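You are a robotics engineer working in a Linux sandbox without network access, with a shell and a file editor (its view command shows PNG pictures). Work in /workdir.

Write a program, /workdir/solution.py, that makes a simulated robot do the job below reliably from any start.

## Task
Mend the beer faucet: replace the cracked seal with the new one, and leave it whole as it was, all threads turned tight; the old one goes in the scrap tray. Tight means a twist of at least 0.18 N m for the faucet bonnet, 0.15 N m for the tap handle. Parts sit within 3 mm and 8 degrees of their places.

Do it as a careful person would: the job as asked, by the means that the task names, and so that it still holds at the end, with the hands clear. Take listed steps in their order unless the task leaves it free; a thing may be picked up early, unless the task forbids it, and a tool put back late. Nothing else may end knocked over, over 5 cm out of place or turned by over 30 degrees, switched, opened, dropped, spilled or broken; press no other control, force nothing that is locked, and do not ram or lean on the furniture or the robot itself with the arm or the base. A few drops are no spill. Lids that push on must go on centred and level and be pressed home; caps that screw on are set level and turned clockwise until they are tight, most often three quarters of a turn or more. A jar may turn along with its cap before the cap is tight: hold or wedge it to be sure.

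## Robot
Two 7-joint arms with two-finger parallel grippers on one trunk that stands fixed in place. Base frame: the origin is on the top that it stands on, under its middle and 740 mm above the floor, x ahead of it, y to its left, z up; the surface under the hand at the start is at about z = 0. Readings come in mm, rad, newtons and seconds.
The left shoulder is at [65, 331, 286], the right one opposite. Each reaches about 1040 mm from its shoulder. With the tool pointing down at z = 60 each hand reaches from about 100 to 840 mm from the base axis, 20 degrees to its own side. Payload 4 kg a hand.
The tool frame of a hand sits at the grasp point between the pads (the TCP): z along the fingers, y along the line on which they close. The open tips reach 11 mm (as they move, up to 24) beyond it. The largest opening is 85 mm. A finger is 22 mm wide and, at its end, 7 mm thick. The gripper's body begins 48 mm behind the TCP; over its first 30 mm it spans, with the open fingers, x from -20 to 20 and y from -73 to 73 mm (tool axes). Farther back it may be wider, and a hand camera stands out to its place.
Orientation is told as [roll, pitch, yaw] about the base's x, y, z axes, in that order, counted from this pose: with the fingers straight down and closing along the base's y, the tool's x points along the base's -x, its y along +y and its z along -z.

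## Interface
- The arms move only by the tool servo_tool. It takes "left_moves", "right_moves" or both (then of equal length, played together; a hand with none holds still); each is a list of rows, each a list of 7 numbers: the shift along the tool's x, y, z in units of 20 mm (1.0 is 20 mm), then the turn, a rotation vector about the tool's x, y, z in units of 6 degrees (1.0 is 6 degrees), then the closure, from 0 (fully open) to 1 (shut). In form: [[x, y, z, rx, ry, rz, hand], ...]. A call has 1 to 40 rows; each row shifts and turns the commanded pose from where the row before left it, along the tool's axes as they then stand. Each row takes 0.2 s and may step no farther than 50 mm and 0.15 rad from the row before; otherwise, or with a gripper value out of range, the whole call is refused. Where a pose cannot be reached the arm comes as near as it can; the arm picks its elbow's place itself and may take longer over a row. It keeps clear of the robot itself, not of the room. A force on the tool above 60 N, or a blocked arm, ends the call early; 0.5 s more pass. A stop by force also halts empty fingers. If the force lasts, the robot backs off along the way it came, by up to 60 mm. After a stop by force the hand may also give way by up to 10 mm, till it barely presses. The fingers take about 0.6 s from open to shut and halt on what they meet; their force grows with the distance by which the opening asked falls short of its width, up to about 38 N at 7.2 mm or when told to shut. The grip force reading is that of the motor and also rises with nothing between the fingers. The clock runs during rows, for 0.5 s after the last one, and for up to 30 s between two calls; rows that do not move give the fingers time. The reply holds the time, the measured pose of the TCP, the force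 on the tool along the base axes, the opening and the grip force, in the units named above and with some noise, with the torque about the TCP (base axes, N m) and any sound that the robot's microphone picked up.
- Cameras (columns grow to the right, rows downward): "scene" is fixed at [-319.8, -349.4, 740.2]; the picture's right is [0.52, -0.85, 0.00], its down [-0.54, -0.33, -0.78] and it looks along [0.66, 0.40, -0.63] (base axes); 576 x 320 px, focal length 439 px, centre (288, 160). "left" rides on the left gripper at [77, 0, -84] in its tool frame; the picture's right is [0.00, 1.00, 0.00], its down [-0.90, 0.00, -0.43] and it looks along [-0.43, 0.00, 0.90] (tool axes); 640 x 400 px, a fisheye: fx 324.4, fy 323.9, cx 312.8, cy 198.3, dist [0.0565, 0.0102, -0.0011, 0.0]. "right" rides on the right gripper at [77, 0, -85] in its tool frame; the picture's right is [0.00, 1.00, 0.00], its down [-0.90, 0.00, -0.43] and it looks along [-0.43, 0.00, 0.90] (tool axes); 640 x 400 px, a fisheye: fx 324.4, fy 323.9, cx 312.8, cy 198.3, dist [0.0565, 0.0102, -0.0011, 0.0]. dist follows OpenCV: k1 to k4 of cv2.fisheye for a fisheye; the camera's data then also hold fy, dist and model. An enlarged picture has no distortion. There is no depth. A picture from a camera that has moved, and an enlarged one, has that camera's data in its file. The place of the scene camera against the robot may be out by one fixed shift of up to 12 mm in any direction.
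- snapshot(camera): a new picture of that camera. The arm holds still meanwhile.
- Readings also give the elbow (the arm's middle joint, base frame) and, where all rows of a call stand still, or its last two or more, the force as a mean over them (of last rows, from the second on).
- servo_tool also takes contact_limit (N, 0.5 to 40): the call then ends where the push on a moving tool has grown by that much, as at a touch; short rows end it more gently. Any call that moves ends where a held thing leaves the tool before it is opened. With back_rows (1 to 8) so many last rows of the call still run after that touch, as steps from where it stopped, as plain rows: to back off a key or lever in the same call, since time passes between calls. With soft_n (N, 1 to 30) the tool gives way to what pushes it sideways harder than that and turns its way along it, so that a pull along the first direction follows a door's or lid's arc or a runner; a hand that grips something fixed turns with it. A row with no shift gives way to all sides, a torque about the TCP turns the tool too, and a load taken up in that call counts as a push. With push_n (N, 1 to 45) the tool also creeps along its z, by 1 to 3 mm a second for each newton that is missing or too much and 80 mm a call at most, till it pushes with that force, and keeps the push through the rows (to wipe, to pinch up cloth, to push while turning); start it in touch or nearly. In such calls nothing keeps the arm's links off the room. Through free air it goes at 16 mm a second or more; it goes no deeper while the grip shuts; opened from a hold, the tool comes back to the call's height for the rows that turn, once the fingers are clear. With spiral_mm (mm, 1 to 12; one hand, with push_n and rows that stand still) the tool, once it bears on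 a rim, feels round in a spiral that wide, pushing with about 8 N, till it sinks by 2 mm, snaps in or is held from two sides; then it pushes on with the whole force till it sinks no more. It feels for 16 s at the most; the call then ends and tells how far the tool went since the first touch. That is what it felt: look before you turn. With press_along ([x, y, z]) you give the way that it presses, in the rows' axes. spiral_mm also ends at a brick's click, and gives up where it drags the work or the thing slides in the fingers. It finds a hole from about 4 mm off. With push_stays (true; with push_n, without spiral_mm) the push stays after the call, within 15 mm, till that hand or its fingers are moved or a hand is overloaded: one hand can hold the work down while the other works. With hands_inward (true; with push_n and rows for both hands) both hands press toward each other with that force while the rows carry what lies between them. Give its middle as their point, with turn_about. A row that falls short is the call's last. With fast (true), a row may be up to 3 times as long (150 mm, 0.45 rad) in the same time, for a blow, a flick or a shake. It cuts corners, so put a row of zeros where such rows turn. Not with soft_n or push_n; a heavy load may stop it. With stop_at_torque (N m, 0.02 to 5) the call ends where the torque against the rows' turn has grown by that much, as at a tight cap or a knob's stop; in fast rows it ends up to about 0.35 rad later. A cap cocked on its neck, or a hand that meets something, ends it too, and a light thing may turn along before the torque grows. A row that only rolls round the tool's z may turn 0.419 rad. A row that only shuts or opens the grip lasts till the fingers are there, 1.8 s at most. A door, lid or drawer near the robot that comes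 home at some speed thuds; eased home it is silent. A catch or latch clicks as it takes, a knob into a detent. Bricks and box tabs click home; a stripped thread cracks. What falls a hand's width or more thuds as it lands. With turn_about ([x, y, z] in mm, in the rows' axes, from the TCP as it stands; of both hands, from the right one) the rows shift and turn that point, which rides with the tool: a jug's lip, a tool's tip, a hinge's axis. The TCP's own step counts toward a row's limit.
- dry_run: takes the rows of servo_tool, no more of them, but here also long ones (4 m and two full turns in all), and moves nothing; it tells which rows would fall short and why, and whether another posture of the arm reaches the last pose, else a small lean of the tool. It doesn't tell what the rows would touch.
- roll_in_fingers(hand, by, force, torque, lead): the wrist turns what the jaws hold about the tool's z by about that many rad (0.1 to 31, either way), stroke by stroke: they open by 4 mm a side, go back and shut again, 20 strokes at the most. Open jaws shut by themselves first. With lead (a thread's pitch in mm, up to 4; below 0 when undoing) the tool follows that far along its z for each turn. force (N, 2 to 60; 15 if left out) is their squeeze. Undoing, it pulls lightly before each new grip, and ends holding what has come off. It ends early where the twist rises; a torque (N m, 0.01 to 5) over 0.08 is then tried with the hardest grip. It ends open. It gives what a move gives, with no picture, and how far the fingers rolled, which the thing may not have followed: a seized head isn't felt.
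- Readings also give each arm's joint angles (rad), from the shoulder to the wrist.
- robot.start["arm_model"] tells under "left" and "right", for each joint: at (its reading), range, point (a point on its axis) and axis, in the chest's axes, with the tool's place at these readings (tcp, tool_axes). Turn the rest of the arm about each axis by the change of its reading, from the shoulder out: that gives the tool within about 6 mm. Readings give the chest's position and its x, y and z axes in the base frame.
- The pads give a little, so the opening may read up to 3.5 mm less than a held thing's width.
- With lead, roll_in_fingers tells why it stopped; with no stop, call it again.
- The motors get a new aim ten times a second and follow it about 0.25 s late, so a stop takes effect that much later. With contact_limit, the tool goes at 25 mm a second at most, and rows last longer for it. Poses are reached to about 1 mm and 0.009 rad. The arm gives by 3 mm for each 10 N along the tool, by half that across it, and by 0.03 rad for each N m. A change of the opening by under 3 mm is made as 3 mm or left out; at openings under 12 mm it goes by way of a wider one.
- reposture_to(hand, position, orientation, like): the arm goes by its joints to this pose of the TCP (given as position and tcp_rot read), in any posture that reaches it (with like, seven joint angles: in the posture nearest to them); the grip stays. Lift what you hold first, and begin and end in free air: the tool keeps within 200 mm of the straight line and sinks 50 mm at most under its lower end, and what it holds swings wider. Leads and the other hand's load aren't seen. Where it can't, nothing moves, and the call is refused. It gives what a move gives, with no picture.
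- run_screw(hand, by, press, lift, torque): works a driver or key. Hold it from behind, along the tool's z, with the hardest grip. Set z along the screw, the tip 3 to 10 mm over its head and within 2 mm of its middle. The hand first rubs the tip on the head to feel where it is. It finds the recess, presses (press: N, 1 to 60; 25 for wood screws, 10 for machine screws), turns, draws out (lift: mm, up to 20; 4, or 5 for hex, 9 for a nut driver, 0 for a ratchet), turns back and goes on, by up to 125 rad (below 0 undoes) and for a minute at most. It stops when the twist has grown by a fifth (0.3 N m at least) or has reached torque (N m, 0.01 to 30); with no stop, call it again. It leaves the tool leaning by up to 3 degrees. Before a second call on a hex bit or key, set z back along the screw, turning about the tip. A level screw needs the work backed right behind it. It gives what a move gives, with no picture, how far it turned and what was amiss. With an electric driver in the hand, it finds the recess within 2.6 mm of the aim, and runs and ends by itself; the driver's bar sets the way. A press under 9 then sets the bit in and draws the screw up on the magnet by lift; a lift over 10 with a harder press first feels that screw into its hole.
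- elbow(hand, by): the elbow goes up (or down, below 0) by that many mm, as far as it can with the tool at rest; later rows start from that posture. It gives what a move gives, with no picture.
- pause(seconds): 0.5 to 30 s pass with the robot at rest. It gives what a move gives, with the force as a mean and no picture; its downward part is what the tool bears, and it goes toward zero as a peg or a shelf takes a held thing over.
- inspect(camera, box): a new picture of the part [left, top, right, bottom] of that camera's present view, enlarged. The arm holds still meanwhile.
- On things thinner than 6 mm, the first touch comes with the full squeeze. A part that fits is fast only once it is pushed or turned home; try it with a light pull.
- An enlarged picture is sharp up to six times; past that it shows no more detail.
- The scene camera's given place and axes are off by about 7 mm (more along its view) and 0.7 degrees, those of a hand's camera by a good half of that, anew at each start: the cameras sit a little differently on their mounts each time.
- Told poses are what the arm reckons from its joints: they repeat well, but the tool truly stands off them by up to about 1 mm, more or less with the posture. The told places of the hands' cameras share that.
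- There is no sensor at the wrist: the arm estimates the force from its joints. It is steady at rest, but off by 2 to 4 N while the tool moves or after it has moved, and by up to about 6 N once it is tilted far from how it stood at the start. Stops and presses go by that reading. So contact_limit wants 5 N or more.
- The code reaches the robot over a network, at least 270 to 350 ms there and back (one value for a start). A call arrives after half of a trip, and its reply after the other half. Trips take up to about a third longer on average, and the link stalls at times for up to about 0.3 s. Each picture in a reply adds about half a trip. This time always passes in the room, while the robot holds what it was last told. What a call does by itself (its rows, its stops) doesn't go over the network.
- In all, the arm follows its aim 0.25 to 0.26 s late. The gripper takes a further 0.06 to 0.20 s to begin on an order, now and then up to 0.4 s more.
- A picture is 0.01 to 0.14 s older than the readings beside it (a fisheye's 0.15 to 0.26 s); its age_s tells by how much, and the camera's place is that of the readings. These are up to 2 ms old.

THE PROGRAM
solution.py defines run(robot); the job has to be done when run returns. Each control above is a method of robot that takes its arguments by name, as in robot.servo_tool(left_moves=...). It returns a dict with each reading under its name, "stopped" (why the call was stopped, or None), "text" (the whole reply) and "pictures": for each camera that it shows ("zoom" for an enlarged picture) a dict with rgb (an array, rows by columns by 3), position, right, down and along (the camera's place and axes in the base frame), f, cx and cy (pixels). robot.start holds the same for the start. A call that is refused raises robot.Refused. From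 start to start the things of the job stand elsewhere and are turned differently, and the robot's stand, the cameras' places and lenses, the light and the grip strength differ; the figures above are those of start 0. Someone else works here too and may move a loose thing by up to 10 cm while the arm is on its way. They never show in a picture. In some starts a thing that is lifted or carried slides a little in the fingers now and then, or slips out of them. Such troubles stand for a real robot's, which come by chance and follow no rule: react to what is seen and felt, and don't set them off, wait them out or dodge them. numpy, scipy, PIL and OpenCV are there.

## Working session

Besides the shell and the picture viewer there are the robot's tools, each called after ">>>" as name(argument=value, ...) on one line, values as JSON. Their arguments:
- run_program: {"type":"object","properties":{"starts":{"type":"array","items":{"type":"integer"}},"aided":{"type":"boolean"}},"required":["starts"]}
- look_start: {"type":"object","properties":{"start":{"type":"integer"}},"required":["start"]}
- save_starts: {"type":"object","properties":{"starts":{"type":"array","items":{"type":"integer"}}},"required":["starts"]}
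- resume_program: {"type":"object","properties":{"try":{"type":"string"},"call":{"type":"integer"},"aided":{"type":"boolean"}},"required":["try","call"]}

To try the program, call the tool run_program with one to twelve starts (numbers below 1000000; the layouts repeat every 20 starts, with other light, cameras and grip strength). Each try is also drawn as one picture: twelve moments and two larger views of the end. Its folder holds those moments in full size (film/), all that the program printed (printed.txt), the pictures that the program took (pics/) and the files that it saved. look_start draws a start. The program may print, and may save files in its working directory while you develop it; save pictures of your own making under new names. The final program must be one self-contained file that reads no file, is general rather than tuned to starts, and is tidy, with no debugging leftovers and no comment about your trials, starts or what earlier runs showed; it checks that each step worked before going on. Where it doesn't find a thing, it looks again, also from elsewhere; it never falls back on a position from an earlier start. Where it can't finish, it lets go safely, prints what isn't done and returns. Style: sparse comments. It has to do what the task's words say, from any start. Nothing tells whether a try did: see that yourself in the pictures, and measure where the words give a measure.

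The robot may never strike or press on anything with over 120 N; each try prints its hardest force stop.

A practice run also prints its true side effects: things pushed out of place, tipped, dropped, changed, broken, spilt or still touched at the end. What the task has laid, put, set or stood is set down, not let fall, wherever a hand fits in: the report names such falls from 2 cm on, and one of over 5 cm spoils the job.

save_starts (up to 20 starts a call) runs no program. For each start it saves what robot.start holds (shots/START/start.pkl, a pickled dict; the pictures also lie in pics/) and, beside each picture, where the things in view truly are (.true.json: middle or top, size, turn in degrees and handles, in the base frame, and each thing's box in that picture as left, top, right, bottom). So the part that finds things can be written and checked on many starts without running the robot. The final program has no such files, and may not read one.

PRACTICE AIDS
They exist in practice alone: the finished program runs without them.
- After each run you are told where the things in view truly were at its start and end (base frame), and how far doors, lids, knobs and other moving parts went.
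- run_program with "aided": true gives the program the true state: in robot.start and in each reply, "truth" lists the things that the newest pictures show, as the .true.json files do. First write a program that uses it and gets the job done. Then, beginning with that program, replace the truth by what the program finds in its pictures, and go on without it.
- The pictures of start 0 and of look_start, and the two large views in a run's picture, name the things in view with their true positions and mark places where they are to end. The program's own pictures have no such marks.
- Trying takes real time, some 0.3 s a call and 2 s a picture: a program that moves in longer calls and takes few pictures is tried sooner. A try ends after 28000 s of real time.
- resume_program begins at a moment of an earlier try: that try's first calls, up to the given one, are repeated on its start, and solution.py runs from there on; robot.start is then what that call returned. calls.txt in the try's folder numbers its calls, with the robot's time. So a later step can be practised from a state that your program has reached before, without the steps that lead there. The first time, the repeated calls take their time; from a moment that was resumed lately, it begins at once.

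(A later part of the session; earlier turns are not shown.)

View /tmp/v/a.png

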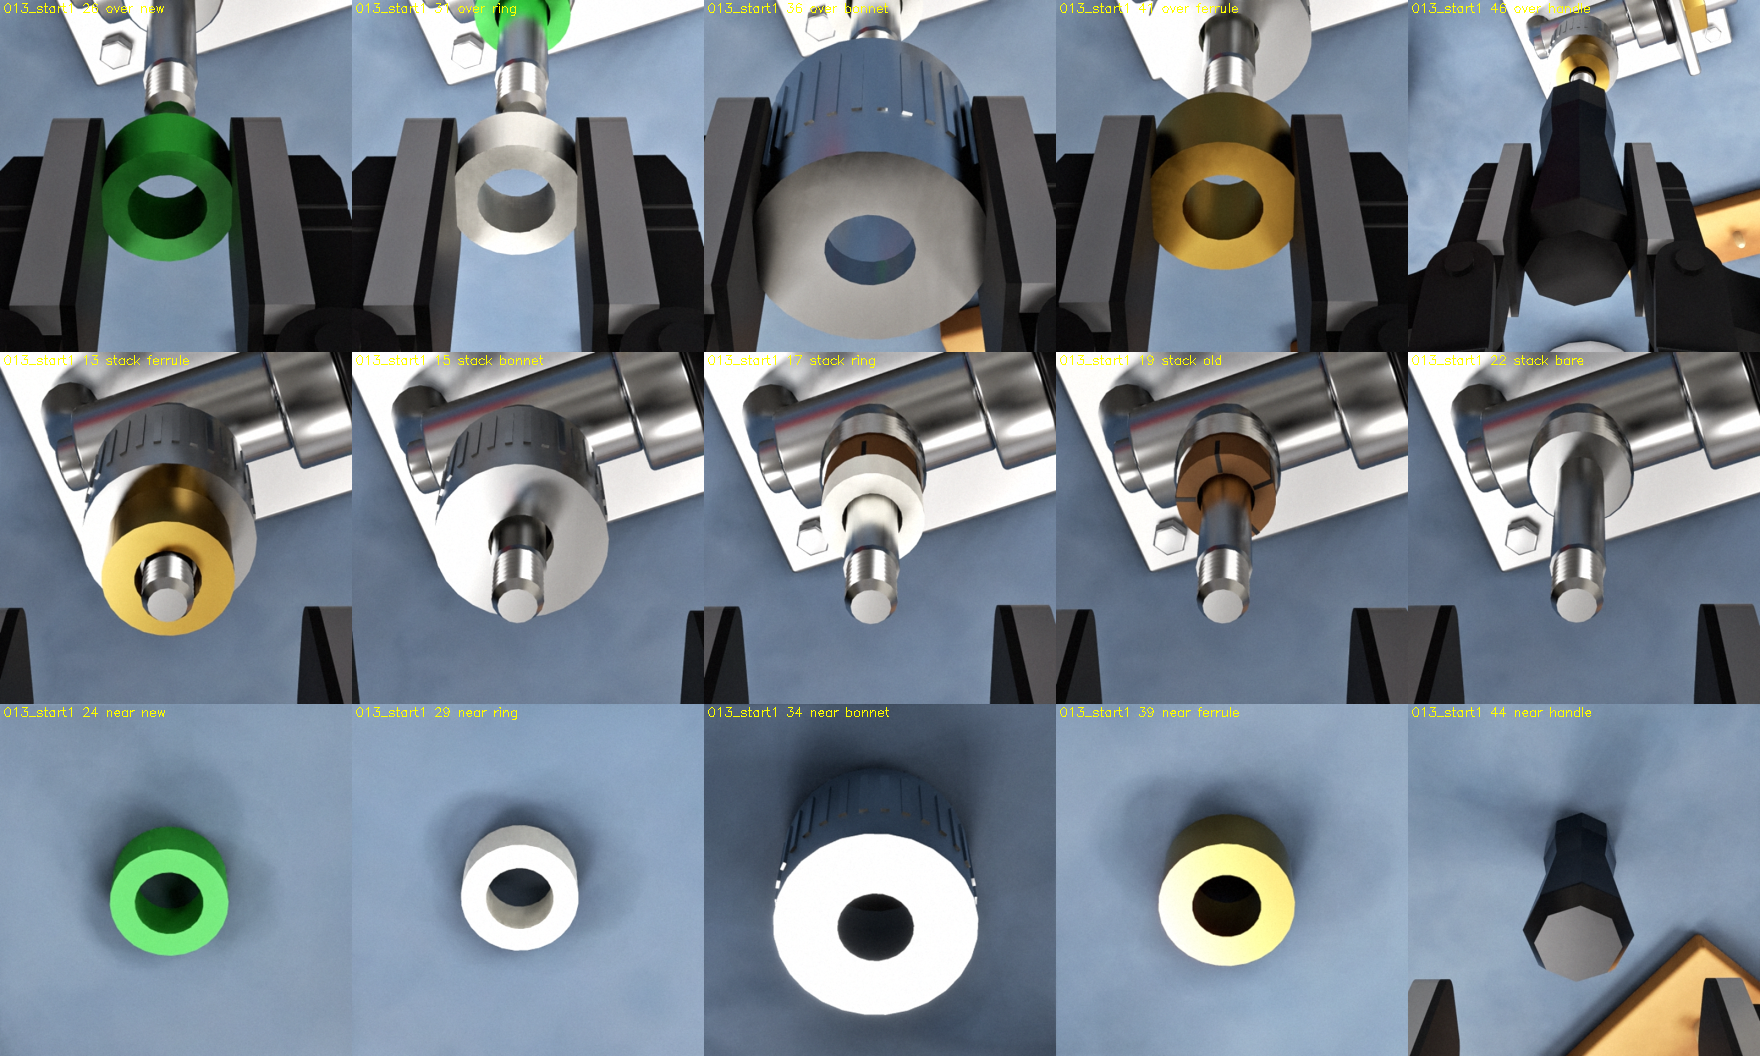

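>>> run_program(starts=[2,4,6,7,8,9,10,11,12,13,15,17], aided=true)

```text
start 2: the program ran to its end; ended at 595 s after 230 calls; force stops 0; side effects: none; picture: runs/014_start2/film.png
truly, at the start (base frame, mm): new seal middle [403.0, 67.0, 5.0], turned 86.0 degrees; brass ferrule middle [340.0, 77.0, 96.0], turned -180.0 degrees; faucet bonnet middle [340.0, 77.0, 77.0], turned -180.0 degrees; tap handle middle [340.0, 77.0, 136.0], turned -180.0 degrees; scrap top [506.0, 88.0, 4.0], turned -153.0 degrees; faucet leaflet middle [424.0, -208.0, 133.0], turned -172.0 degrees; scrap tray middle [506.0, 88.0, 11.0], turned -153.0 degrees; peg block middle [150.0, 30.0, 12.0], turned -180.0 degrees; long brown tile middle [655.0, -28.0, 6.0], turned -180.0 degrees; short white tile middle [625.0, 105.0, 6.0], turned -90.0 degrees; short black tile middle [670.0, 30.0, 6.0], turned -180.0 degrees
truly, at the end (base frame, mm): new seal middle [340.0, 76.0, 73.0], turned -12.0 degrees; brass ferrule middle [339.0, 77.0, 96.0], turned 51.0 degrees; faucet bonnet middle [340.0, 77.0, 77.0], turned 161.0 degrees; tap handle middle [340.0, 77.0, 136.0], turned 177.0 degrees; cracked seal middle [505.0, 88.0, 9.0], turned 166.0 degrees; scrap top [506.0, 88.0, 4.0], turned -153.0 degrees; scrap tray middle [506.0, 88.0, 11.0], turned -153.0 degrees; peg block middle [150.0, 30.0, 12.0], turned -180.0 degrees; faucet leaflet middle [424.0, -208.0, 133.0], turned -172.0 degrees; short white tile middle [625.0, 105.0, 6.0], turned -90.0 degrees; long brown tile middle [655.0, -28.0, 6.0], turned -180.0 degrees; short black tile middle [670.0, 30.0, 6.0], turned -180.0 degrees; small teal tile middle [684.0, 110.0, 6.0], turned -180.0 degrees
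9.7  76.8 151.4] w 20.9 part [339.0, 77.0, 132.0] 51.0 0 inhand [-0.3 -0.7 19.4] 
 448.8 down     ferrule tcp [340.   77.3 115.7] w 20.9 part [339.0, 77.0, 96.0] 51.0 0 inhand [-0.8 -0.7 19.7] 
 453.0 done     ferrule tcp [340.1  77.1 149.8] w 34.9 part [339.0, 77.0, 96.0] 51.0 0 inhand [-0.7 -0.8 53.8] 
 454.9 known    handle  tcp [340.2  77.1 150. ] w 50.8 part [240.0, -23.0, 34.0] -104.0 0 inhand [-139.3  -25.9  116. ] 
 458.2 above    handle  tcp [239.6 -22.9 116.5] w 50.8 part [240.0, -23.0, 34.0] -104.0 0 inhand [-0.3  0.6 82.5] 
 461.2 at       handle  tcp [239.9 -23.1  57. ] w 50.8 part [240.0, -23.0, 34.0] -104.0 0 inhand [ 0.   0.2 23. ] 
 463.2 grip     handle  tcp [239.8 -23.   57. ] w 28.4 part [240.0, -23.0, 34.0] -104.0 0 inhand [-0.1  0.2 23. ] 
 466.3 over     handle  tcp [340.   77.2 182.5] w 28.4 part [339.0, 77.0, 159.0] -143.0 0 inhand [-0.8 -0.6 23.5] 
 466.3 seen     handle  tcp [340.   77.2 182.5] w 28.4 part [339.0, 77.0, 159.0] -143.0 0 inhand [-0.8 -0.6 23.5] 
 470.4 down     handle  tcp [340.7  77.4 163.9] w 28.4 part [340.0, 77.0, 141.0] -143.0 0 inhand [-0.8 -0.3 22.9] ['stopped in row 6 (right hand): the force on the tool changed by as much as was asked; the commanded ']
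 481.0 turn     handle  tcp [340.4  76.6 163.3] w 28.1 part [340.0, 77.0, 140.0] -53.0 0 inhand [-0.4  0.4 23.3] 
 491.5 turn     handle  tcp [340.2  76.5 161.5] w 28.1 part [340.0, 77.0, 139.0] 38.0 0 inhand [-0.4  0.1 22.5] 
 507.5 test     handle  tcp [340.5  76.5 161.4] w 40.7 part [340.0, 77.0, 139.0] -7.0 0 inhand [-0.4 -0.6 22.4] ['fingers rolled: 0.803', 'strokes: 1']
 519.6 turn     handle  tcp [340.   76.7 160.5] w 28.1 part [340.0, 77.0, 138.0] 84.0 0 inhand [-0.2 -0.1 22.5] 
 529.6 turn     handle  tcp [340.   77.1 159.4] w 28.1 part [340.0, 77.0, 137.0] 175.0 0 inhand [ 0.2  0.  22.4] 
 539.8 turn     handle  tcp [340.2  76.7 158.2] w 28.1 part [340.0, 77.0, 136.0] -94.0 0 inhand [-0.2  0.1 22.2] 
 549.8 turn     handle  tcp [340.2  77.7 157.4] w 28.1 part [340.0, 77.0, 136.0] 178.0 0 inhand [ 0.6  0.5 21.4] 
 560.2 turn     handle  tcp [340.1  77.5 156.2] w 28.1 part [340.0, 77.0, 136.0] 177.0 0 inhand [ 0.6  0.2 20.2] 
 583.1 test     handle  tcp [340.3  76.8 155.4] w 40.3 part [340.0, 77.0, 136.0] 177.0 0 inhand [-0.1 -0.3 19.4] ['fingers rolled: 0.017', 'strokes: 2', 'stopped: the twist at the wrist rose to the torque asked for']
 594.7 done     handle  tcp [340.3  76.8 200.1] w 37.1 part [340.0, 77.0, 136.0] 177.0 0 inhand [ 0.1 -0.2 64.1]

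start 4: the program ran to its end; ended at 623 s after 236 calls; force stops 0; side effects: none; picture: runs/014_start4/film.png
truly, at the start (base frame, mm): new seal middle [51.0, -183.0, 5.0], turned 143.0 degrees; brass ferrule middle [223.0, -160.0, 96.0], turned -90.0 degrees; faucet bonnet middle [223.0, -160.0, 77.0], turned -90.0 degrees; tap handle middle [223.0, -160.0, 136.0], turned -90.0 degrees; scrap top [130.0, -40.0, 4.0], turned -65.0 degrees; faucet leaflet middle [517.0, -121.0, 133.0], turned -94.0 degrees; long brown tile middle [328.0, 155.0, 6.0], turned -90.0 degrees; peg block middle [270.0, -350.0, 12.0], turned -90.0 degrees; wiring chart middle [806.0, -130.0, 133.0], turned 90.0 degrees; short black tile middle [270.0, 170.0, 6.0], turned -90.0 degrees
truly, at the end (base frame, mm): brass ferrule middle [222.0, -160.0, 96.0], turned 131.0 degrees; faucet bonnet middle [223.0, -160.0, 77.0], turned -114.0 degrees; tap handle middle [223.0, -160.0, 136.0], turned -115.0 degrees; cracked seal middle [130.0, -40.0, 9.0], turned -100.0 degrees; scrap top [130.0, -40.0, 4.0], turned -65.0 degrees; scrap tray middle [130.0, -40.0, 11.0], turned -65.0 degrees; peg block middle [270.0, -350.0, 12.0], turned -90.0 degrees; faucet leaflet middle [517.0, -121.0, 133.0], turned -94.0 degrees; short white tile middle [195.0, 125.0, 6.0], turned 0.0 degrees; long brown tile middle [328.0, 155.0, 6.0], turned -90.0 degrees; short black tile middle [270.0, 170.0, 6.0], turned -90.0 degrees; small teal tile middle [190.0, 184.0, 6.0], turned -90.0 degrees
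0.0, 96.0] 131.0 1 inhand [ 0.5 -0.1 19.7] ['the left tool went since the first touch: [-1.4, 1.0, 0.1]', 'stopped in row 3 (left hand): it sank and bears again, or is held from two sides; the commanded pose']
 478.9 done     ferrule tcp [ 222.9 -159.4  150.3] w 35.6 part [222.0, -160.0, 96.0] 131.0 0 inhand [ 0.3  0.9 54.3] 
 480.9 known    handle  tcp [ 222.7 -159.5  149.5] w 50.5 part [363.0, -190.0, 34.0] -143.0 0 inhand [  72.8 -124.   115.3] 
 485.2 above    handle  tcp [ 363.  -190.2  116.8] w 50.5 part [363.0, -190.0, 34.0] -143.0 0 inhand [ 0.   0.4 82.8] 
 488.2 at       handle  tcp [ 362.8 -190.4   57.1] w 50.5 part [363.0, -190.0, 34.0] -143.0 0 inhand [-0.4  0.2 23.1] 
 490.2 grip     handle  tcp [ 362.8 -190.5   57.5] w 26.7 part [363.0, -190.0, 34.0] -143.0 1 inhand [-0.4  0.3 23.5] 
 494.2 over     handle  tcp [ 222.9 -159.9  183.1] w 26.7 part [222.0, -159.0, 160.0] -75.0 1 inhand [-1.2  0.6 23.1] 
 494.2 seen     handle  tcp [ 222.9 -159.9  183.1] w 26.7 part [222.0, -159.0, 160.0] -75.0 1 inhand [-1.2  0.6 23.1] 
 498.0 down     handle  tcp [ 223.1 -160.5  164.2] w 26.4 part [223.0, -160.0, 141.0] -75.0 0 inhand [-0.6  0.  23.2] 
 509.7 turn     handle  tcp [ 222.8 -160.   159.5] w 26.4 part [223.0, -160.0, 140.0] 17.0 0 inhand [-0.1  0.1 19.5] 
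 520.0 turn     handle  tcp [ 222.8 -160.1  157.7] w 26.4 part [223.0, -160.0, 139.0] 108.0 0 inhand [-0.1  0.2 18.7] 
 535.9 test     handle  tcp [ 222.7 -159.9  157.7] w 38.4 part [223.0, -160.0, 139.0] 62.0 0 inhand [-0.  -0.3 18.7] ['fingers rolled: 0.803', 'strokes: 1']
 548.2 turn     handle  tcp [ 222.8 -159.9  156.5] w 26.4 part [223.0, -160.0, 138.0] 153.0 0 inhand [-0.1 -0.  18.5] 
 558.6 turn     handle  tcp [ 223.1 -160.   155.4] w 26.4 part [223.0, -160.0, 137.0] -116.0 0 inhand [ 0.2 -0.1 18.4] 
 569.2 turn     handle  tcp [ 223.6 -160.1  154.3] w 26.4 part [223.0, -160.0, 136.0] -25.0 0 inhand [ 0.7 -0.2 18.3] 
 579.5 turn     handle  tcp [ 223.  -160.   153.5] w 26.4 part [223.0, -160.0, 136.0] -114.0 0 inhand [-0.   0.1 17.5] 
 590.1 turn     handle  tcp [ 223.1 -160.3  152.2] w 26.4 part [223.0, -160.0, 136.0] -115.0 0 inhand [ 0.2  0.3 16.2] 
 611.8 test     handle  tcp [ 223.  -159.8  151. ] w 38.8 part [223.0, -160.0, 136.0] -115.0 0 inhand [ 0.2  0.1 15. ] ['fingers rolled: 0.0', 'strokes: 2', 'stopped: the twist at the wrist rose to the torque asked for']
 622.3 done     handle  tcp [ 223.4 -159.8  200.3] w 38.8 part [223.0, -160.0, 136.0] -115.0 0 inhand [ 0.3  0.2 64.3]

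start 6: the program ran to its end; ended at 574 s after 229 calls; force stops 0; side effects: none; picture: runs/014_start6/film.png
truly, at the start (base frame, mm): new seal middle [180.0, -85.0, 5.0], turned -71.0 degrees; brass ferrule middle [223.0, 40.0, 96.0], turned -90.0 degrees; faucet bonnet middle [223.0, 40.0, 77.0], turned -90.0 degrees; tap handle middle [223.0, 40.0, 136.0], turned -90.0 degrees; scrap top [280.0, 192.0, 4.0], turned -77.0 degrees; faucet leaflet middle [502.0, -33.0, 133.0], turned -81.0 degrees; scrap tray middle [280.0, 192.0, 11.0], turned -77.0 degrees; peg block middle [270.0, -150.0, 12.0], turned -90.0 degrees; long brown tile middle [328.0, 355.0, 6.0], turned -90.0 degrees
truly, at the end (base frame, mm): brass ferrule middle [223.0, 39.0, 96.0], turned 142.0 degrees; faucet bonnet middle [223.0, 40.0, 77.0], turned -108.0 degrees; tap handle middle [223.0, 40.0, 136.0], turned -97.0 degrees; cracked seal middle [280.0, 192.0, 9.0], turned -58.0 degrees; scrap top [280.0, 192.0, 4.0], turned -77.0 degrees; scrap tray middle [280.0, 192.0, 11.0], turned -77.0 degrees; peg block middle [270.0, -150.0, 12.0], turned -90.0 degrees; faucet leaflet middle [502.0, -33.0, 133.0], turned -81.0 degrees; short white tile middle [195.0, 325.0, 6.0], turned 0.0 degrees; long brown tile middle [328.0, 355.0, 6.0], turned -90.0 degrees; short black tile middle [270.0, 370.0, 6.0], turned -90.0 degrees; small teal tile middle [190.0, 384.0, 6.0], turned -90.0 degrees
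  ferrule tcp [222.9  39.6 116.3] w 19.2 part [223.0, 39.0, 96.0] 142.0 0 inhand [ 0.6  0.2 20.3] ['stopped in row 11 (left hand): the force on the tool changed by as much as was asked; the commanded ']
 440.0 done     ferrule tcp [222.6  40.4 150.3] w 34.8 part [223.0, 39.0, 96.0] 142.0 0 inhand [ 1.3  0.3 54.3] 
 441.7 known    handle  tcp [222.6  40.3 150.4] w 50.7 part [134.0, -40.0, 34.0] -82.0 0 inhand [ 25.8 116.7 116.5] 
 444.7 above    handle  tcp [133.5 -40.3 117. ] w 50.7 part [134.0, -40.0, 34.0] -82.0 0 inhand [-0.4 -0.5 83. ] 
 447.7 at       handle  tcp [134.3 -39.7  56.4] w 50.7 part [134.0, -40.0, 34.0] -82.0 0 inhand [ 0.2  0.4 22.4] 
 449.7 grip     handle  tcp [134.  -40.5  57.1] w 26.6 part [134.0, -40.0, 34.0] -82.0 0 inhand [-0.5 -0.1 23.1] 
 452.4 over     handle  tcp [222.7  39.9 183. ] w 26.6 part [223.0, 40.0, 160.0] -64.0 1 inhand [ 0.1 -0.3 23. ] 
 452.4 seen     handle  tcp [222.7  39.9 183. ] w 26.6 part [223.0, 40.0, 160.0] -64.0 1 inhand [ 0.1 -0.3 23. ] 
 456.1 down     handle  tcp [222.9  39.6 164.1] w 26.3 part [223.0, 40.0, 141.0] -63.0 0 inhand [-0.3 -0.3 23.1] ['stopped in row 5 (left hand): the force on the tool changed by as much as was asked; the commanded p']
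 466.4 turn     handle  tcp [223.5  39.1 163.3] w 26.3 part [223.0, 40.0, 140.0] 28.0 0 inhand [ 0.8  0.8 23.3] 
 475.9 turn     handle  tcp [223.4  39.2 162.6] w 25.9 part [223.0, 40.0, 139.0] 119.0 0 inhand [ 0.7  0.7 23.6] 
 491.3 test     handle  tcp [222.8  39.3 161.9] w 38.9 part [223.0, 40.0, 139.0] 73.0 0 inhand [-0.7  0.  22.9] ['fingers rolled: 0.803', 'strokes: 1']
 503.0 turn     handle  tcp [222.9  39.3 161.6] w 25.9 part [223.0, 40.0, 138.0] 165.0 0 inhand [ 0.1  0.7 23.6] 
 512.5 turn     handle  tcp [222.9  39.2 159.9] w 25.9 part [223.0, 40.0, 137.0] -105.0 0 inhand [ 0.2  0.9 22.9] 
 522.1 turn     handle  tcp [223.2  39.2 158.7] w 25.9 part [223.0, 40.0, 136.0] -15.0 0 inhand [ 0.5  0.8 22.7] 
 531.7 turn     handle  tcp [224.7  38.8 158.7] w 27.8 part [223.0, 40.0, 136.0] -96.0 0 inhand [ 1.9  0.9 22.7] 
 541.2 turn     handle  tcp [224.   39.1 157.4] w 27.4 part [223.0, 40.0, 136.0] -97.0 0 inhand [ 1.2  0.8 21.4] 
 562.2 test     handle  tcp [223.1  39.  156.1] w 40.7 part [223.0, 40.0, 136.0] -97.0 0 inhand [-0.8 -0.4 20.1] ['fingers rolled: 0.0', 'strokes: 2', 'stopped: the twist at the wrist rose to the torque asked for']
 573.2 done     handle  tcp [222.5  39.8 199.6] w 37.7 part [223.0, 40.0, 136.0] -97.0 0 inhand [ 0.1 -0.3 63.6]

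start 7: the program ran to its end; ended at 588 s after 230 calls; force stops 0; side effects: none; picture: runs/014_start7/film.png
truly, at the start (base frame, mm): new seal middle [307.0, -84.0, 5.0], turned -76.0 degrees; brass ferrule middle [340.0, 77.0, 96.0], turned 180.0 degrees; faucet bonnet middle [340.0, 77.0, 77.0], turned 180.0 degrees; tap handle middle [340.0, 77.0, 136.0], turned -180.0 degrees; scrap top [428.0, 190.0, 4.0], turned -167.0 degrees; faucet leaflet middle [477.0, -242.0, 133.0], turned 175.0 degrees; scrap tray middle [428.0, 190.0, 11.0], turned -167.0 degrees
truly, at the end (base frame, mm): brass ferrule middle [340.0, 77.0, 96.0], turned 50.0 degrees; faucet bonnet middle [340.0, 77.0, 77.0], turned 155.0 degrees; tap handle middle [340.0, 77.0, 136.0], turned -171.0 degrees; cracked seal middle [428.0, 190.0, 9.0], turned -159.0 degrees; scrap top [428.0, 190.0, 4.0], turned -167.0 degrees; scrap tray middle [428.0, 190.0, 11.0], turned -167.0 degrees; peg block middle [150.0, 30.0, 12.0], turned -180.0 degrees; short white tile middle [625.0, 105.0, 6.0], turned -90.0 degrees; faucet leaflet middle [477.0, -242.0, 133.0], turned 175.0 degrees; wiring chart middle [370.0, -506.0, 133.0], turned 0.0 degrees; long brown tile middle [655.0, -28.0, 6.0], turned -180.0 degrees; short black tile middle [670.0, 30.0, 6.0], turned -180.0 degrees; small teal tile middle [684.0, 110.0, 6.0], turned -180.0 degrees
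le tcp [339.7  76.9 116.2] w 20.8 part [340.0, 77.0, 96.0] 51.0 0 inhand [ 0.1 -0.3 20.2] ['stopped in row 11 (left hand): the force on the tool changed by as much as was asked; the commanded ']
 449.1 done     ferrule tcp [340.2  76.7 150. ] w 34.8 part [340.0, 77.0, 96.0] 51.0 0 inhand [-0.2  0.  54. ] 
 451.1 known    handle  tcp [340.2  76.6 150.2] w 50.8 part [239.0, -24.0, 34.0] -178.0 0 inhand [ -7.4 142.5 116.2] 
 454.7 above    handle  tcp [239.1 -23.4 117.2] w 50.8 part [239.0, -24.0, 34.0] -178.0 0 inhand [ 0.3  0.1 83.2] 
 457.9 at       handle  tcp [239.  -23.3  56.7] w 50.8 part [239.0, -24.0, 34.0] -178.0 0 inhand [ 0.7  0.  22.7] 
 460.0 grip     handle  tcp [239.  -23.5  57.1] w 26.4 part [239.0, -24.0, 34.0] -178.0 0 inhand [ 0.4  0.  23.1] 
 463.4 over     handle  tcp [340.6  76.8 182.7] w 26.4 part [341.0, 77.0, 160.0] -134.0 0 inhand [ 0.2 -0.3 22.7] 
 463.4 seen     handle  tcp [340.6  76.8 182.7] w 26.4 part [341.0, 77.0, 160.0] -134.0 0 inhand [ 0.2 -0.3 22.7] 
 467.2 down     handle  tcp [339.7  77.  163.9] w 26.4 part [340.0, 77.0, 141.0] -134.0 0 inhand [ 0.3 -0.3 22.9] ['stopped in row 5 (left hand): the force on the tool changed by as much as was asked; the commanded p']
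 477.9 turn     handle  tcp [340.7  77.4 163.6] w 26.4 part [340.0, 77.0, 140.0] -43.0 0 inhand [ 0.8 -0.3 23.6] 
 487.6 turn     handle  tcp [340.4  77.4 161.8] w 26.0 part [340.0, 77.0, 139.0] 48.0 0 inhand [ 0.6 -0.3 22.8] 
 503.6 test     handle  tcp [339.6  76.5 161.6] w 38.8 part [340.0, 77.0, 139.0] 2.0 0 inhand [-0.6 -0.5 22.6] ['fingers rolled: 0.803', 'strokes: 1']
 515.2 turn     handle  tcp [340.2  77.5 160.4] w 26.0 part [340.0, 77.0, 138.0] 92.0 0 inhand [ 0.4 -0.5 22.4] 
 524.5 turn     handle  tcp [340.5  77.6 159.5] w 26.0 part [340.0, 77.0, 137.0] -177.0 0 inhand [ 0.8 -0.5 22.5] 
 534.9 turn     handle  tcp [340.1  77.6 158.3] w 26.0 part [340.0, 77.0, 136.0] -87.0 0 inhand [ 0.3 -0.5 22.3] 
 545.1 turn     handle  tcp [341.2  77.4 158.5] w 27.2 part [340.0, 77.0, 136.0] -170.0 0 inhand [ 1.3 -0.2 22.5] 
 555.0 turn     handle  tcp [341.4  77.7 157.3] w 26.8 part [340.0, 77.0, 136.0] -171.0 0 inhand [ 1.5 -0.5 21.3] 
 576.5 test     handle  tcp [340.   76.8 155.4] w 39.2 part [340.0, 77.0, 136.0] -171.0 0 inhand [-0.  -0.1 19.4] ['fingers rolled: 0.0', 'strokes: 2', 'stopped: the twist at the wrist rose to the torque asked for']
 587.1 done     handle  tcp [339.8  76.9 199.9] w 39.2 part [340.0, 77.0, 136.0] -171.0 0 inhand [ 0.2 -0.1 63.9]

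start 8: the program ran to its end; ended at 265 s after 126 calls; force stops 1, the hardest at 64 N; side effects: none; picture: runs/014_start8/film.png
truly, at the start (base frame, mm): new seal middle [43.0, -111.0, 5.0], turned 61.0 degrees; brass ferrule middle [173.0, -10.0, 96.0], turned -90.0 degrees; faucet bonnet middle [173.0, -10.0, 77.0], turned -90.0 degrees; tap handle middle [173.0, -10.0, 136.0], turned -90.0 degrees; scrap top [209.0, 174.0, 4.0], turned -102.0 degrees; faucet leaflet middle [484.0, -82.0, 133.0], turned -88.0 degrees; long brown tile middle [278.0, 305.0, 6.0], turned -90.0 degrees; peg block middle [220.0, -200.0, 12.0], turned -90.0 degrees; scrap tray middle [209.0, 174.0, 11.0], turned -102.0 degrees; short black tile middle [220.0, 320.0, 6.0], turned -90.0 degrees
truly, at the end (base frame, mm): new seal middle [120.0, -56.0, 5.0], turned 52.0 degrees; friction ring middle [114.0, -120.0, 4.0], turned -104.0 degrees; brass ferrule middle [294.0, 70.0, 6.0], turned 129.0 degrees; faucet bonnet middle [273.0, -111.0, 13.0], turned -79.0 degrees; tap handle middle [314.0, -50.0, 34.0], turned -61.0 degrees; cracked seal middle [237.0, 152.0, 9.0], turned -73.0 degrees; scrap top [211.0, 178.0, 4.0], turned -101.0 degrees; peg block middle [220.0, -200.0, 12.0], turned -90.0 degrees; scrap tray middle [211.0, 178.0, 11.0], turned -101.0 degrees; faucet leaflet middle [484.0, -82.0, 133.0], turned -88.0 degrees; short white tile middle [145.0, 275.0, 6.0], turned 0.0 degrees; short black tile middle [220.0, 320.0, 6.0], turned -90.0 degrees; long brown tile middle [278.0, 305.0, 6.0], turned -90.0 degrees; small teal tile middle [140.0, 334.0, 6.0], turned -90.0 degrees
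, 74.0] -91.0 0 inhand [ 0.3 -0.1 20.7] 
 234.5 tray     old     tcp [232.6 149.5 129.8] w 17.2 part [233.0, 150.0, 109.0] -66.0 0 inhand [-0.  -0.7 20.8] 
   resync [-0.37405405 -0.31374207  5.3       ] 0.007326172707554911
   resync [-0.07405405 -0.41374207  5.        ] 0.00905609804596206
   resync [ 0.12594595 -0.51374207  4.9       ] 0.01050583613051253
 240.6 down     old     tcp [233.1 149.   45.7] w 17.2 part [234.0, 149.0, 25.0] -66.0 1 inhand [ 0.4 -0.5 20.7] ['stopped in row 3 (left hand): the force on the tool passed its limit at 64 N (the readings are from ']
 244.3 let go   old     tcp [232.7 149.2 128.6] w 32.4 part [237.0, 152.0, 9.0] -73.0 0 inhand [  1.2  -5.6 119.6] 
 249.5 known    new     tcp [172.8 -10.2 149.3] w 42.3 part [43.0, -111.0, 5.0] 61.0 0 inhand [ 54.7 155.2 144.1] 
 252.9 above    new     tcp [  42.4 -111.5   85. ] w 42.3 part [43.0, -111.0, 5.0] 61.0 0 inhand [-0.7 -0.4 80. ] 
 256.0 at       new     tcp [  42.6 -111.4   25.5] w 42.3 part [43.0, -111.0, 5.0] 61.0 0 inhand [-0.5 -0.3 20.5] 
 258.0 grip     new     tcp [  42.4 -111.2   25.3] w 17.7 part [43.0, -111.0, 5.0] 61.0 0 inhand [-0.3 -0.6 20.3] 
MOVE STOPPED stopped in row 10 (left hand): the held thing left the tool; the commanded pose is now the measured one [153.9 -24.9 199.1] [173. -10.] 151.5
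 260.7 over     new     tcp [153.9 -24.9 199.1] w 0.0 part [120.0, -55.0, 6.0] 52.0 4 inhand [ 19.6  38.9 193.5] ['heard: thud', 'stopped in row 10 (left hand): the held thing left the tool; the commanded pose is now the measured ']
 260.7 seen     new     tcp [153.9 -24.9 199.1] w 0.0 part [120.0, -55.0, 6.0] 52.0 4 inhand [ 19.6  38.9 193.5] ['heard: thud', 'stopped in row 10 (left hand): the held thing left the tool; the commanded pose is now the measured ']
TROUBLE dropped
 264.8 lost     handle  tcp [153.9 -24.4 259.8] w 85.1 part [314.0, -50.0, 34.0] -61.0 0 inhand [  67.3 -147.5  225.8] 
 264.8 lost     ferrule tcp [153.9 -24.4 259.8] w 85.1 part [294.0, 70.0, 6.0] 129.0 0 inhand [ -53.7 -160.2  253.8] 
 264.8 lost     bonnet  tcp [153.9 -24.4 259.8] w 85.1 part [273.0, -111.0, 13.0] -79.0 0 inhand [115.2 -91.8 246.8] 
 264.8 lost     ring    tcp [153.9 -24.4 259.8] w 85.1 part [114.0, -120.0, 4.0] -104.0 0 inhand [ 81.5  63.9 255.8] 
 264.8 lost     old     tcp [153.9 -24.4 259.8] w 85.1 part [237.0, 152.0, 9.0] -73.0 0 inhand [-147.9 -127.   250.8] 
 264.8 lost     new     tcp [153.9 -24.4 259.8] w 85.1 part [120.0, -56.0, 5.0] 52.0 0 inhand [ 21.4  41.1 254.8]

start 9: the program ran to its end; ended at 573 s after 227 calls; force stops 0; side effects: none; picture: runs/014_start9/film.png
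truly, at the start (base frame, mm): new seal middle [253.0, -86.0, 5.0], turned 114.0 degrees; faucet bonnet middle [223.0, 40.0, 77.0], turned -90.0 degrees; tap handle middle [223.0, 40.0, 136.0], turned -90.0 degrees; scrap top [123.0, 86.0, 4.0], turned -112.0 degrees; faucet leaflet middle [521.0, 23.0, 133.0], turned -91.0 degrees; long brown tile middle [328.0, 355.0, 6.0], turned -90.0 degrees; short white tile middle [195.0, 325.0, 6.0], turned 0.0 degrees; short black tile middle [270.0, 370.0, 6.0], turned -90.0 degrees
truly, at the end (base frame, mm): new seal middle [223.0, 40.0, 73.0], turned 136.0 degrees; brass ferrule middle [224.0, 40.0, 96.0], turned 132.0 degrees; faucet bonnet middle [223.0, 40.0, 77.0], turned -113.0 degrees; tap handle middle [223.0, 40.0, 136.0], turned -114.0 degrees; cracked seal middle [123.0, 86.0, 9.0], turned -54.0 degrees; scrap top [123.0, 86.0, 4.0], turned -112.0 degrees; scrap tray middle [123.0, 86.0, 11.0], turned -112.0 degrees; peg block middle [270.0, -150.0, 12.0], turned -90.0 degrees; faucet leaflet middle [521.0, 23.0, 133.0], turned -91.0 degrees; short white tile middle [195.0, 325.0, 6.0], turned 0.0 degrees; long brown tile middle [328.0, 355.0, 6.0], turned -90.0 degrees; short black tile middle [270.0, 370.0, 6.0], turned -90.0 degrees; small teal tile middle [190.0, 384.0, 6.0], turned -90.0 degrees; mosaic sample middle [449.0, 640.0, 77.0], turned -90.0 degrees; square black tile middle [305.0, 455.0, 6.0], turned -90.0 degrees
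rrule tcp [223.6  39.7 116.2] w 19.6 part [224.0, 40.0, 96.0] 132.0 0 inhand [ 0.4  0.2 20.2] ['stopped in row 11 (right hand): the force on the tool changed by as much as was asked; the commanded']
 435.7 done     ferrule tcp [223.   40.1 149.5] w 35.6 part [224.0, 40.0, 96.0] 133.0 0 inhand [ 0.4  0.8 53.5] 
 437.6 known    handle  tcp [223.1  40.1 149.7] w 50.4 part [322.0, -59.0, 34.0] -69.0 0 inhand [-50.8 130.2 116. ] 
 440.8 above    handle  tcp [322.6 -59.  116.8] w 50.4 part [322.0, -59.0, 34.0] -69.0 0 inhand [-0.2 -0.7 82.8] 
 444.0 at       handle  tcp [322.2 -59.4  56.3] w 50.4 part [322.0, -59.0, 34.0] -69.0 0 inhand [ 0.3 -0.4 22.3] 
 446.6 grip     handle  tcp [322.3 -59.3  56.6] w 26.4 part [322.0, -59.0, 34.0] -69.0 0 inhand [ 0.1 -0.4 22.6] 
 449.5 over     handle  tcp [223.1  40.1 183.3] w 26.4 part [223.0, 40.0, 161.0] -71.0 0 inhand [-0.1  0.1 22.3] 
 449.5 seen     handle  tcp [223.1  40.1 183.3] w 26.4 part [223.0, 40.0, 161.0] -71.0 0 inhand [-0.1  0.1 22.3] 
 453.8 down     handle  tcp [222.9  39.7 163.7] w 26.4 part [223.0, 40.0, 141.0] -71.0 0 inhand [ 0.4 -0.1 22.7] ['stopped in row 6 (right hand): the force on the tool changed by as much as was asked; the commanded ']
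 464.6 turn     handle  tcp [222.9  40.2 162.8] w 26.4 part [223.0, 40.0, 140.0] 20.0 0 inhand [ 0.3 -0.1 22.8] 
 474.3 turn     handle  tcp [222.9  40.3 161.5] w 26.0 part [223.0, 40.0, 139.0] 111.0 0 inhand [ 0.4  0.1 22.5] 
 489.8 test     handle  tcp [223.3  39.7 161.3] w 38.4 part [223.0, 40.0, 139.0] 65.0 0 inhand [-0.1 -0.5 22.3] ['fingers rolled: 0.803', 'strokes: 1']
 501.5 turn     handle  tcp [222.8  40.1 160. ] w 26.0 part [223.0, 40.0, 138.0] 156.0 0 inhand [ 0.2 -0.1 22. ] 
 510.9 turn     handle  tcp [222.8  40.1 158.6] w 26.0 part [223.0, 40.0, 137.0] -113.0 0 inhand [ 0.2 -0.1 21.6] 
 520.6 turn     handle  tcp [223.   40.  157.8] w 26.0 part [223.0, 40.0, 136.0] -23.0 0 inhand [ 0.  -0.  21.8] 
 530.4 turn     handle  tcp [222.8  40.2 156.9] w 26.0 part [223.0, 40.0, 136.0] -113.0 0 inhand [ 0.4 -0.  20.9] 
 540.4 turn     handle  tcp [223.   39.6 155.8] w 26.4 part [223.0, 40.0, 136.0] -114.0 0 inhand [-0.4 -0.1 19.8] 
 562.1 test     handle  tcp [223.6  40.5 154.9] w 38.8 part [223.0, 40.0, 136.0] -114.0 0 inhand [-0.6 -0.4 18.9] ['fingers rolled: 0.0', 'strokes: 2', 'stopped: the twist at the wrist rose to the torque asked for']
 572.7 done     handle  tcp [223.7  40.2 200.3] w 38.8 part [223.0, 40.0, 136.0] -114.0 0 inhand [-0.3 -0.4 64.3]

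start 10: the program ran to its end; ended at 590 s after 229 calls; force stops 0; side effects: none; picture: runs/014_start10/film.png
truly, at the start (base frame, mm): new seal middle [328.0, 16.0, 5.0], turned -10.0 degrees; brass ferrule middle [223.0, 40.0, 96.0], turned -90.0 degrees; faucet bonnet middle [223.0, 40.0, 77.0], turned -90.0 degrees; tap handle middle [223.0, 40.0, 136.0], turned -90.0 degrees; scrap top [283.0, 171.0, 4.0], turned -108.0 degrees; faucet leaflet middle [530.0, 103.0, 133.0], turned -92.0 degrees; peg block middle [270.0, -150.0, 12.0], turned -90.0 degrees; long brown tile middle [328.0, 355.0, 6.0], turned -90.0 degrees; mosaic sample middle [449.0, 640.0, 77.0], turned -90.0 degrees; square black tile middle [305.0, 455.0, 6.0], turned -90.0 degrees; short black tile middle [270.0, 370.0, 6.0], turned -90.0 degrees; scrap tray middle [283.0, 171.0, 11.0], turned -108.0 degrees
truly, at the end (base frame, mm): new seal middle [223.0, 39.0, 73.0], turned 27.0 degrees; brass ferrule middle [224.0, 40.0, 96.0], turned 133.0 degrees; faucet bonnet middle [223.0, 40.0, 77.0], turned -115.0 degrees; tap handle middle [223.0, 40.0, 136.0], turned -107.0 degrees; cracked seal middle [283.0, 171.0, 9.0], turned -90.0 degrees; scrap top [283.0, 171.0, 4.0], turned -108.0 degrees; scrap tray middle [283.0, 171.0, 11.0], turned -108.0 degrees; peg block middle [270.0, -150.0, 12.0], turned -90.0 degrees; faucet leaflet middle [530.0, 103.0, 133.0], turned -92.0 degrees; short white tile middle [195.0, 325.0, 6.0], turned 0.0 degrees; long brown tile middle [328.0, 355.0, 6.0], turned -90.0 degrees; short black tile middle [270.0, 370.0, 6.0], turned -90.0 degrees; small teal tile middle [190.0, 384.0, 6.0], turned -90.0 degrees; mosaic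 sample middle [449.0, 640.0, 77.0], turned -90.0 degrees; square black tile middle [305.0, 455.0, 6.0], turned -90.0 degrees
tcp [223.1  40.1 149.7] w 35.5 part [224.0, 40.0, 96.0] 134.0 0 inhand [ 0.5  0.7 53.7] 
 432.3 known    handle  tcp [223.2  40.2 150. ] w 50.4 part [363.0, 79.0, 34.0] -84.0 0 inhand [ 92.8 111.6 116. ] 
 435.5 above    handle  tcp [363.3  79.  116.5] w 50.4 part [363.0, 79.0, 34.0] -84.0 0 inhand [-0.3 -0.6 82.5] 
 438.2 at       handle  tcp [363.2  78.9  56.2] w 50.4 part [363.0, 79.0, 34.0] -84.0 0 inhand [-0.  -0.3 22.2] 
 440.5 grip     handle  tcp [363.2  79.   57. ] w 26.4 part [363.0, 79.0, 34.0] -84.0 0 inhand [-0.2 -0.3 23. ] 
 443.4 over     handle  tcp [222.8  40.5 183.3] w 26.4 part [223.0, 40.0, 155.0] -69.0 1 inhand [-0.4  0.4 28.3] 
 443.4 seen     handle  tcp [222.8  40.5 183.3] w 26.4 part [223.0, 40.0, 155.0] -69.0 1 inhand [-0.4  0.4 28.3] 
 446.7 down     handle  tcp [222.8  39.9 169.5] w 26.4 part [223.0, 40.0, 141.0] -69.0 0 inhand [ 0.1  0.2 28.5] ['stopped in row 4 (right hand): the force on the tool changed by as much as was asked; the commanded ']
 464.1 SPIRAL   handle  tcp [222.9  39.9 169.2] w 26.4 part [223.0, 40.0, 141.0] -69.0 0 inhand [-0.2  0.1 28.2] ['the right tool went since the first touch: [0.1, 0.0, -0.3]']
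   resync [ 1.3 -1.3 -3.7] 0.013244906193100717
 476.6 turn     handle  tcp [222.6  40.5 168.9] w 26.4 part [223.0, 40.0, 140.0] 22.0 0 inhand [ 0.6 -0.1 28.9] 
 486.3 turn     handle  tcp [222.7  40.4 167. ] w 26.4 part [223.0, 40.0, 139.0] 112.0 0 inhand [ 0.5 -0.  28. ] 
 501.8 test     handle  tcp [223.   39.9 167. ] w 38.8 part [223.0, 40.0, 139.0] 66.0 0 inhand [ 0.1 -0.2 28. ] ['fingers rolled: 0.803', 'strokes: 1']
 513.3 turn     handle  tcp [223.1  40.  166.1] w 26.4 part [223.0, 40.0, 138.0] 157.0 0 inhand [-0.   0.1 28.1] 
 523.0 turn     handle  tcp [223.   40.1 164.7] w 26.4 part [223.0, 40.0, 137.0] -113.0 0 inhand [ 0.1  0.2 27.7] 
 532.3 turn     handle  tcp [223.   39.7 163.6] w 26.4 part [223.0, 40.0, 136.0] -23.0 0 inhand [-0.2  0.  27.6] 
 543.0 turn     handle  tcp [222.5  41.  163.1] w 27.2 part [223.0, 40.0, 136.0] -105.0 0 inhand [ 1.1  0.1 27.1] 
 553.1 turn     handle  tcp [222.3  41.6 161.7] w 27.2 part [223.0, 40.0, 136.0] -106.0 0 inhand [ 1.8  0.  25.7] 
 577.6 test     handle  tcp [222.5  39.8 160.6] w 39.5 part [223.0, 40.0, 136.0] -107.0 0 inhand [ 0.6  0.1 24.6] ['fingers rolled: 0.576', 'strokes: 2', 'stopped: the twist at the wrist rose to the torque asked for']
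 589.1 done     handle  tcp [222.6  39.8 199.6] w 39.5 part [223.0, 40.0, 136.0] -107.0 0 inhand [ 0.5  0.3 63.6]

start 11: the program ran to its end; ended at 564 s after 227 calls; force stops 0; side effects: none; picture: runs/014_start11/film.png
truly, at the start (base frame, mm): new seal middle [93.0, 73.0, 5.0], turned -112.0 degrees; brass ferrule middle [223.0, 40.0, 96.0], turned -90.0 degrees; faucet bonnet middle [223.0, 40.0, 77.0], turned -90.0 degrees; tap handle middle [223.0, 40.0, 136.0], turned -90.0 degrees; scrap top [249.0, 215.0, 4.0], turned -95.0 degrees; faucet leaflet middle [554.0, 49.0, 133.0], turned -84.0 degrees; long brown tile middle [328.0, 355.0, 6.0], turned -90.0 degrees; short black tile middle [270.0, 370.0, 6.0], turned -90.0 degrees; scrap tray middle [249.0, 215.0, 11.0], turned -95.0 degrees; short white tile middle [195.0, 325.0, 6.0], turned 0.0 degrees; square black tile middle [305.0, 455.0, 6.0], turned -90.0 degrees; small teal tile middle [190.0, 384.0, 6.0], turned -90.0 degrees
truly, at the end (base frame, mm): new seal middle [222.0, 40.0, 73.0], turned -134.0 degrees; brass ferrule middle [223.0, 39.0, 96.0], turned 134.0 degrees; faucet bonnet middle [223.0, 40.0, 77.0], turned -119.0 degrees; tap handle middle [223.0, 40.0, 136.0], turned -107.0 degrees; cracked seal middle [250.0, 215.0, 9.0], turned -87.0 degrees; scrap top [249.0, 215.0, 4.0], turned -95.0 degrees; scrap tray middle [249.0, 215.0, 11.0], turned -95.0 degrees; peg block middle [270.0, -150.0, 12.0], turned -90.0 degrees; faucet leaflet middle [554.0, 49.0, 133.0], turned -84.0 degrees; short white tile middle [195.0, 325.0, 6.0], turned 0.0 degrees; long brown tile middle [328.0, 355.0, 6.0], turned -90.0 degrees; short black tile middle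 [270.0, 370.0, 6.0], turned -90.0 degrees; small teal tile middle [190.0, 384.0, 6.0], turned -90.0 degrees; mosaic sample middle [449.0, 640.0, 77.0], turned -90.0 degrees; square black tile middle [305.0, 455.0, 6.0], turned -90.0 degrees
4.0 1 inhand [ 0.1 -0.1 19.3] ['the right tool went since the first touch: [0.1, -1.9, -0.2]', 'stopped in row 3 (right hand): it sank and bears again, or is held from two sides; the commanded pos']
 428.6 done     ferrule tcp [223.2  40.3 150. ] w 35.7 part [223.0, 39.0, 96.0] 134.0 0 inhand [-1.3  0.4 54. ] 
 430.3 known    handle  tcp [223.2  40.2 149.9] w 50.5 part [344.0, 120.0, 34.0] -81.0 0 inhand [121.3  78.9 116. ] 
 433.4 above    handle  tcp [344.6 119.4 116.8] w 50.5 part [344.0, 120.0, 34.0] -81.0 0 inhand [ 0.  -1.  82.8] 
 436.2 at       handle  tcp [344.  120.1  56.6] w 50.5 part [344.0, 120.0, 34.0] -81.0 0 inhand [-0.1  0.  22.6] 
 438.2 grip     handle  tcp [344.2 120.1  57. ] w 27.0 part [344.0, 120.0, 34.0] -81.0 1 inhand [-0.3 -0.2 23. ] 
 441.0 over     handle  tcp [222.6  39.4 183.4] w 27.0 part [222.0, 39.0, 161.0] -72.0 1 inhand [-0.6 -0.3 22.4] 
 441.0 seen     handle  tcp [222.6  39.4 183.4] w 27.0 part [222.0, 39.0, 161.0] -72.0 1 inhand [-0.6 -0.3 22.4] 
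 445.0 down     handle  tcp [222.8  40.1 163.9] w 26.2 part [223.0, 40.0, 141.0] -72.0 0 inhand [-0.   0.3 22.9] ['stopped in row 6 (right hand): the force on the tool changed by as much as was asked; the commanded ']
 455.5 turn     handle  tcp [222.7  40.3 163.5] w 26.2 part [223.0, 40.0, 140.0] 20.0 0 inhand [ 0.4 -0.1 23.5] 
 464.8 turn     handle  tcp [222.8  40.5 162. ] w 25.8 part [223.0, 40.0, 139.0] 111.0 0 inhand [ 0.6  0.1 23. ] 
 480.7 test     handle  tcp [222.8  40.  161.2] w 38.4 part [223.0, 40.0, 139.0] 65.0 0 inhand [ 0.2  0.1 22.2] ['fingers rolled: 0.803', 'strokes: 1']
 492.2 turn     handle  tcp [222.5  40.6 160.3] w 26.2 part [223.0, 40.0, 138.0] 155.0 0 inhand [ 0.8 -0.2 22.3] 
 502.4 turn     handle  tcp [222.7  40.6 159.4] w 25.8 part [223.0, 40.0, 137.0] -114.0 0 inhand [ 0.7  0.  22.4] 
 512.2 turn     handle  tcp [222.7  40.5 157.7] w 25.8 part [223.0, 40.0, 136.0] -24.0 0 inhand [ 0.7  0.  21.7] 
 522.2 turn     handle  tcp [222.6  40.8 157.2] w 27.4 part [223.0, 40.0, 136.0] -106.0 0 inhand [ 0.9  0.1 21.2] 
 531.9 turn     handle  tcp [222.7  40.6 156.1] w 27.0 part [223.0, 40.0, 136.0] -107.0 0 inhand [ 0.6  0.  20.1] 
 553.3 test     handle  tcp [223.3  41.  155. ] w 39.1 part [223.0, 40.0, 136.0] -107.0 0 inhand [-1.   0.1 19. ] ['fingers rolled: 0.0', 'strokes: 2', 'stopped: the twist at the wrist rose to the torque asked for']
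 563.8 done     handle  tcp [223.2  39.  200.3] w 39.1 part [223.0, 40.0, 136.0] -107.0 0 inhand [ 0.7 -0.8 64.3]

start 12: the program ran to its end; ended at 601 s after 235 calls; force stops 0; side effects: none; picture: runs/014_start12/film.png
truly, at the start (base frame, mm): new seal middle [177.0, 66.0, 5.0], turned -51.0 degrees; brass ferrule middle [173.0, -10.0, 96.0], turned -90.0 degrees; faucet bonnet middle [173.0, -10.0, 77.0], turned -90.0 degrees; tap handle middle [173.0, -10.0, 136.0], turned -90.0 degrees; scrap top [218.0, 163.0, 4.0], turned -84.0 degrees; faucet leaflet middle [468.0, 102.0, 133.0], turned -81.0 degrees; scrap tray middle [218.0, 163.0, 11.0], turned -84.0 degrees; long brown tile middle [278.0, 305.0, 6.0], turned -90.0 degrees; short black tile middle [220.0, 320.0, 6.0], turned -90.0 degrees; short white tile middle [145.0, 275.0, 6.0], turned 0.0 degrees
truly, at the end (base frame, mm): new seal middle [173.0, -10.0, 73.0], turned -42.0 degrees; brass ferrule middle [173.0, -9.0, 96.0], turned 138.0 degrees; faucet bonnet middle [173.0, -10.0, 77.0], turned -117.0 degrees; tap handle middle [173.0, -10.0, 136.0], turned -101.0 degrees; cracked seal middle [218.0, 163.0, 9.0], turned -88.0 degrees; scrap top [218.0, 163.0, 4.0], turned -84.0 degrees; scrap tray middle [218.0, 163.0, 11.0], turned -84.0 degrees; peg block middle [220.0, -200.0, 12.0], turned -90.0 degrees; faucet leaflet middle [468.0, 102.0, 133.0], turned -81.0 degrees; short white tile middle [145.0, 275.0, 6.0], turned 0.0 degrees; long brown tile middle [278.0, 305.0, 6.0], turned -90.0 degrees; short black tile middle [220.0, 320.0, 6.0], turned -90.0 degrees; small teal tile middle [140.0, 334.0, 6.0], turned -90.0 degrees; mosaic sample middle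 [399.0, 590.0, 77.0], turned -90.0 degrees
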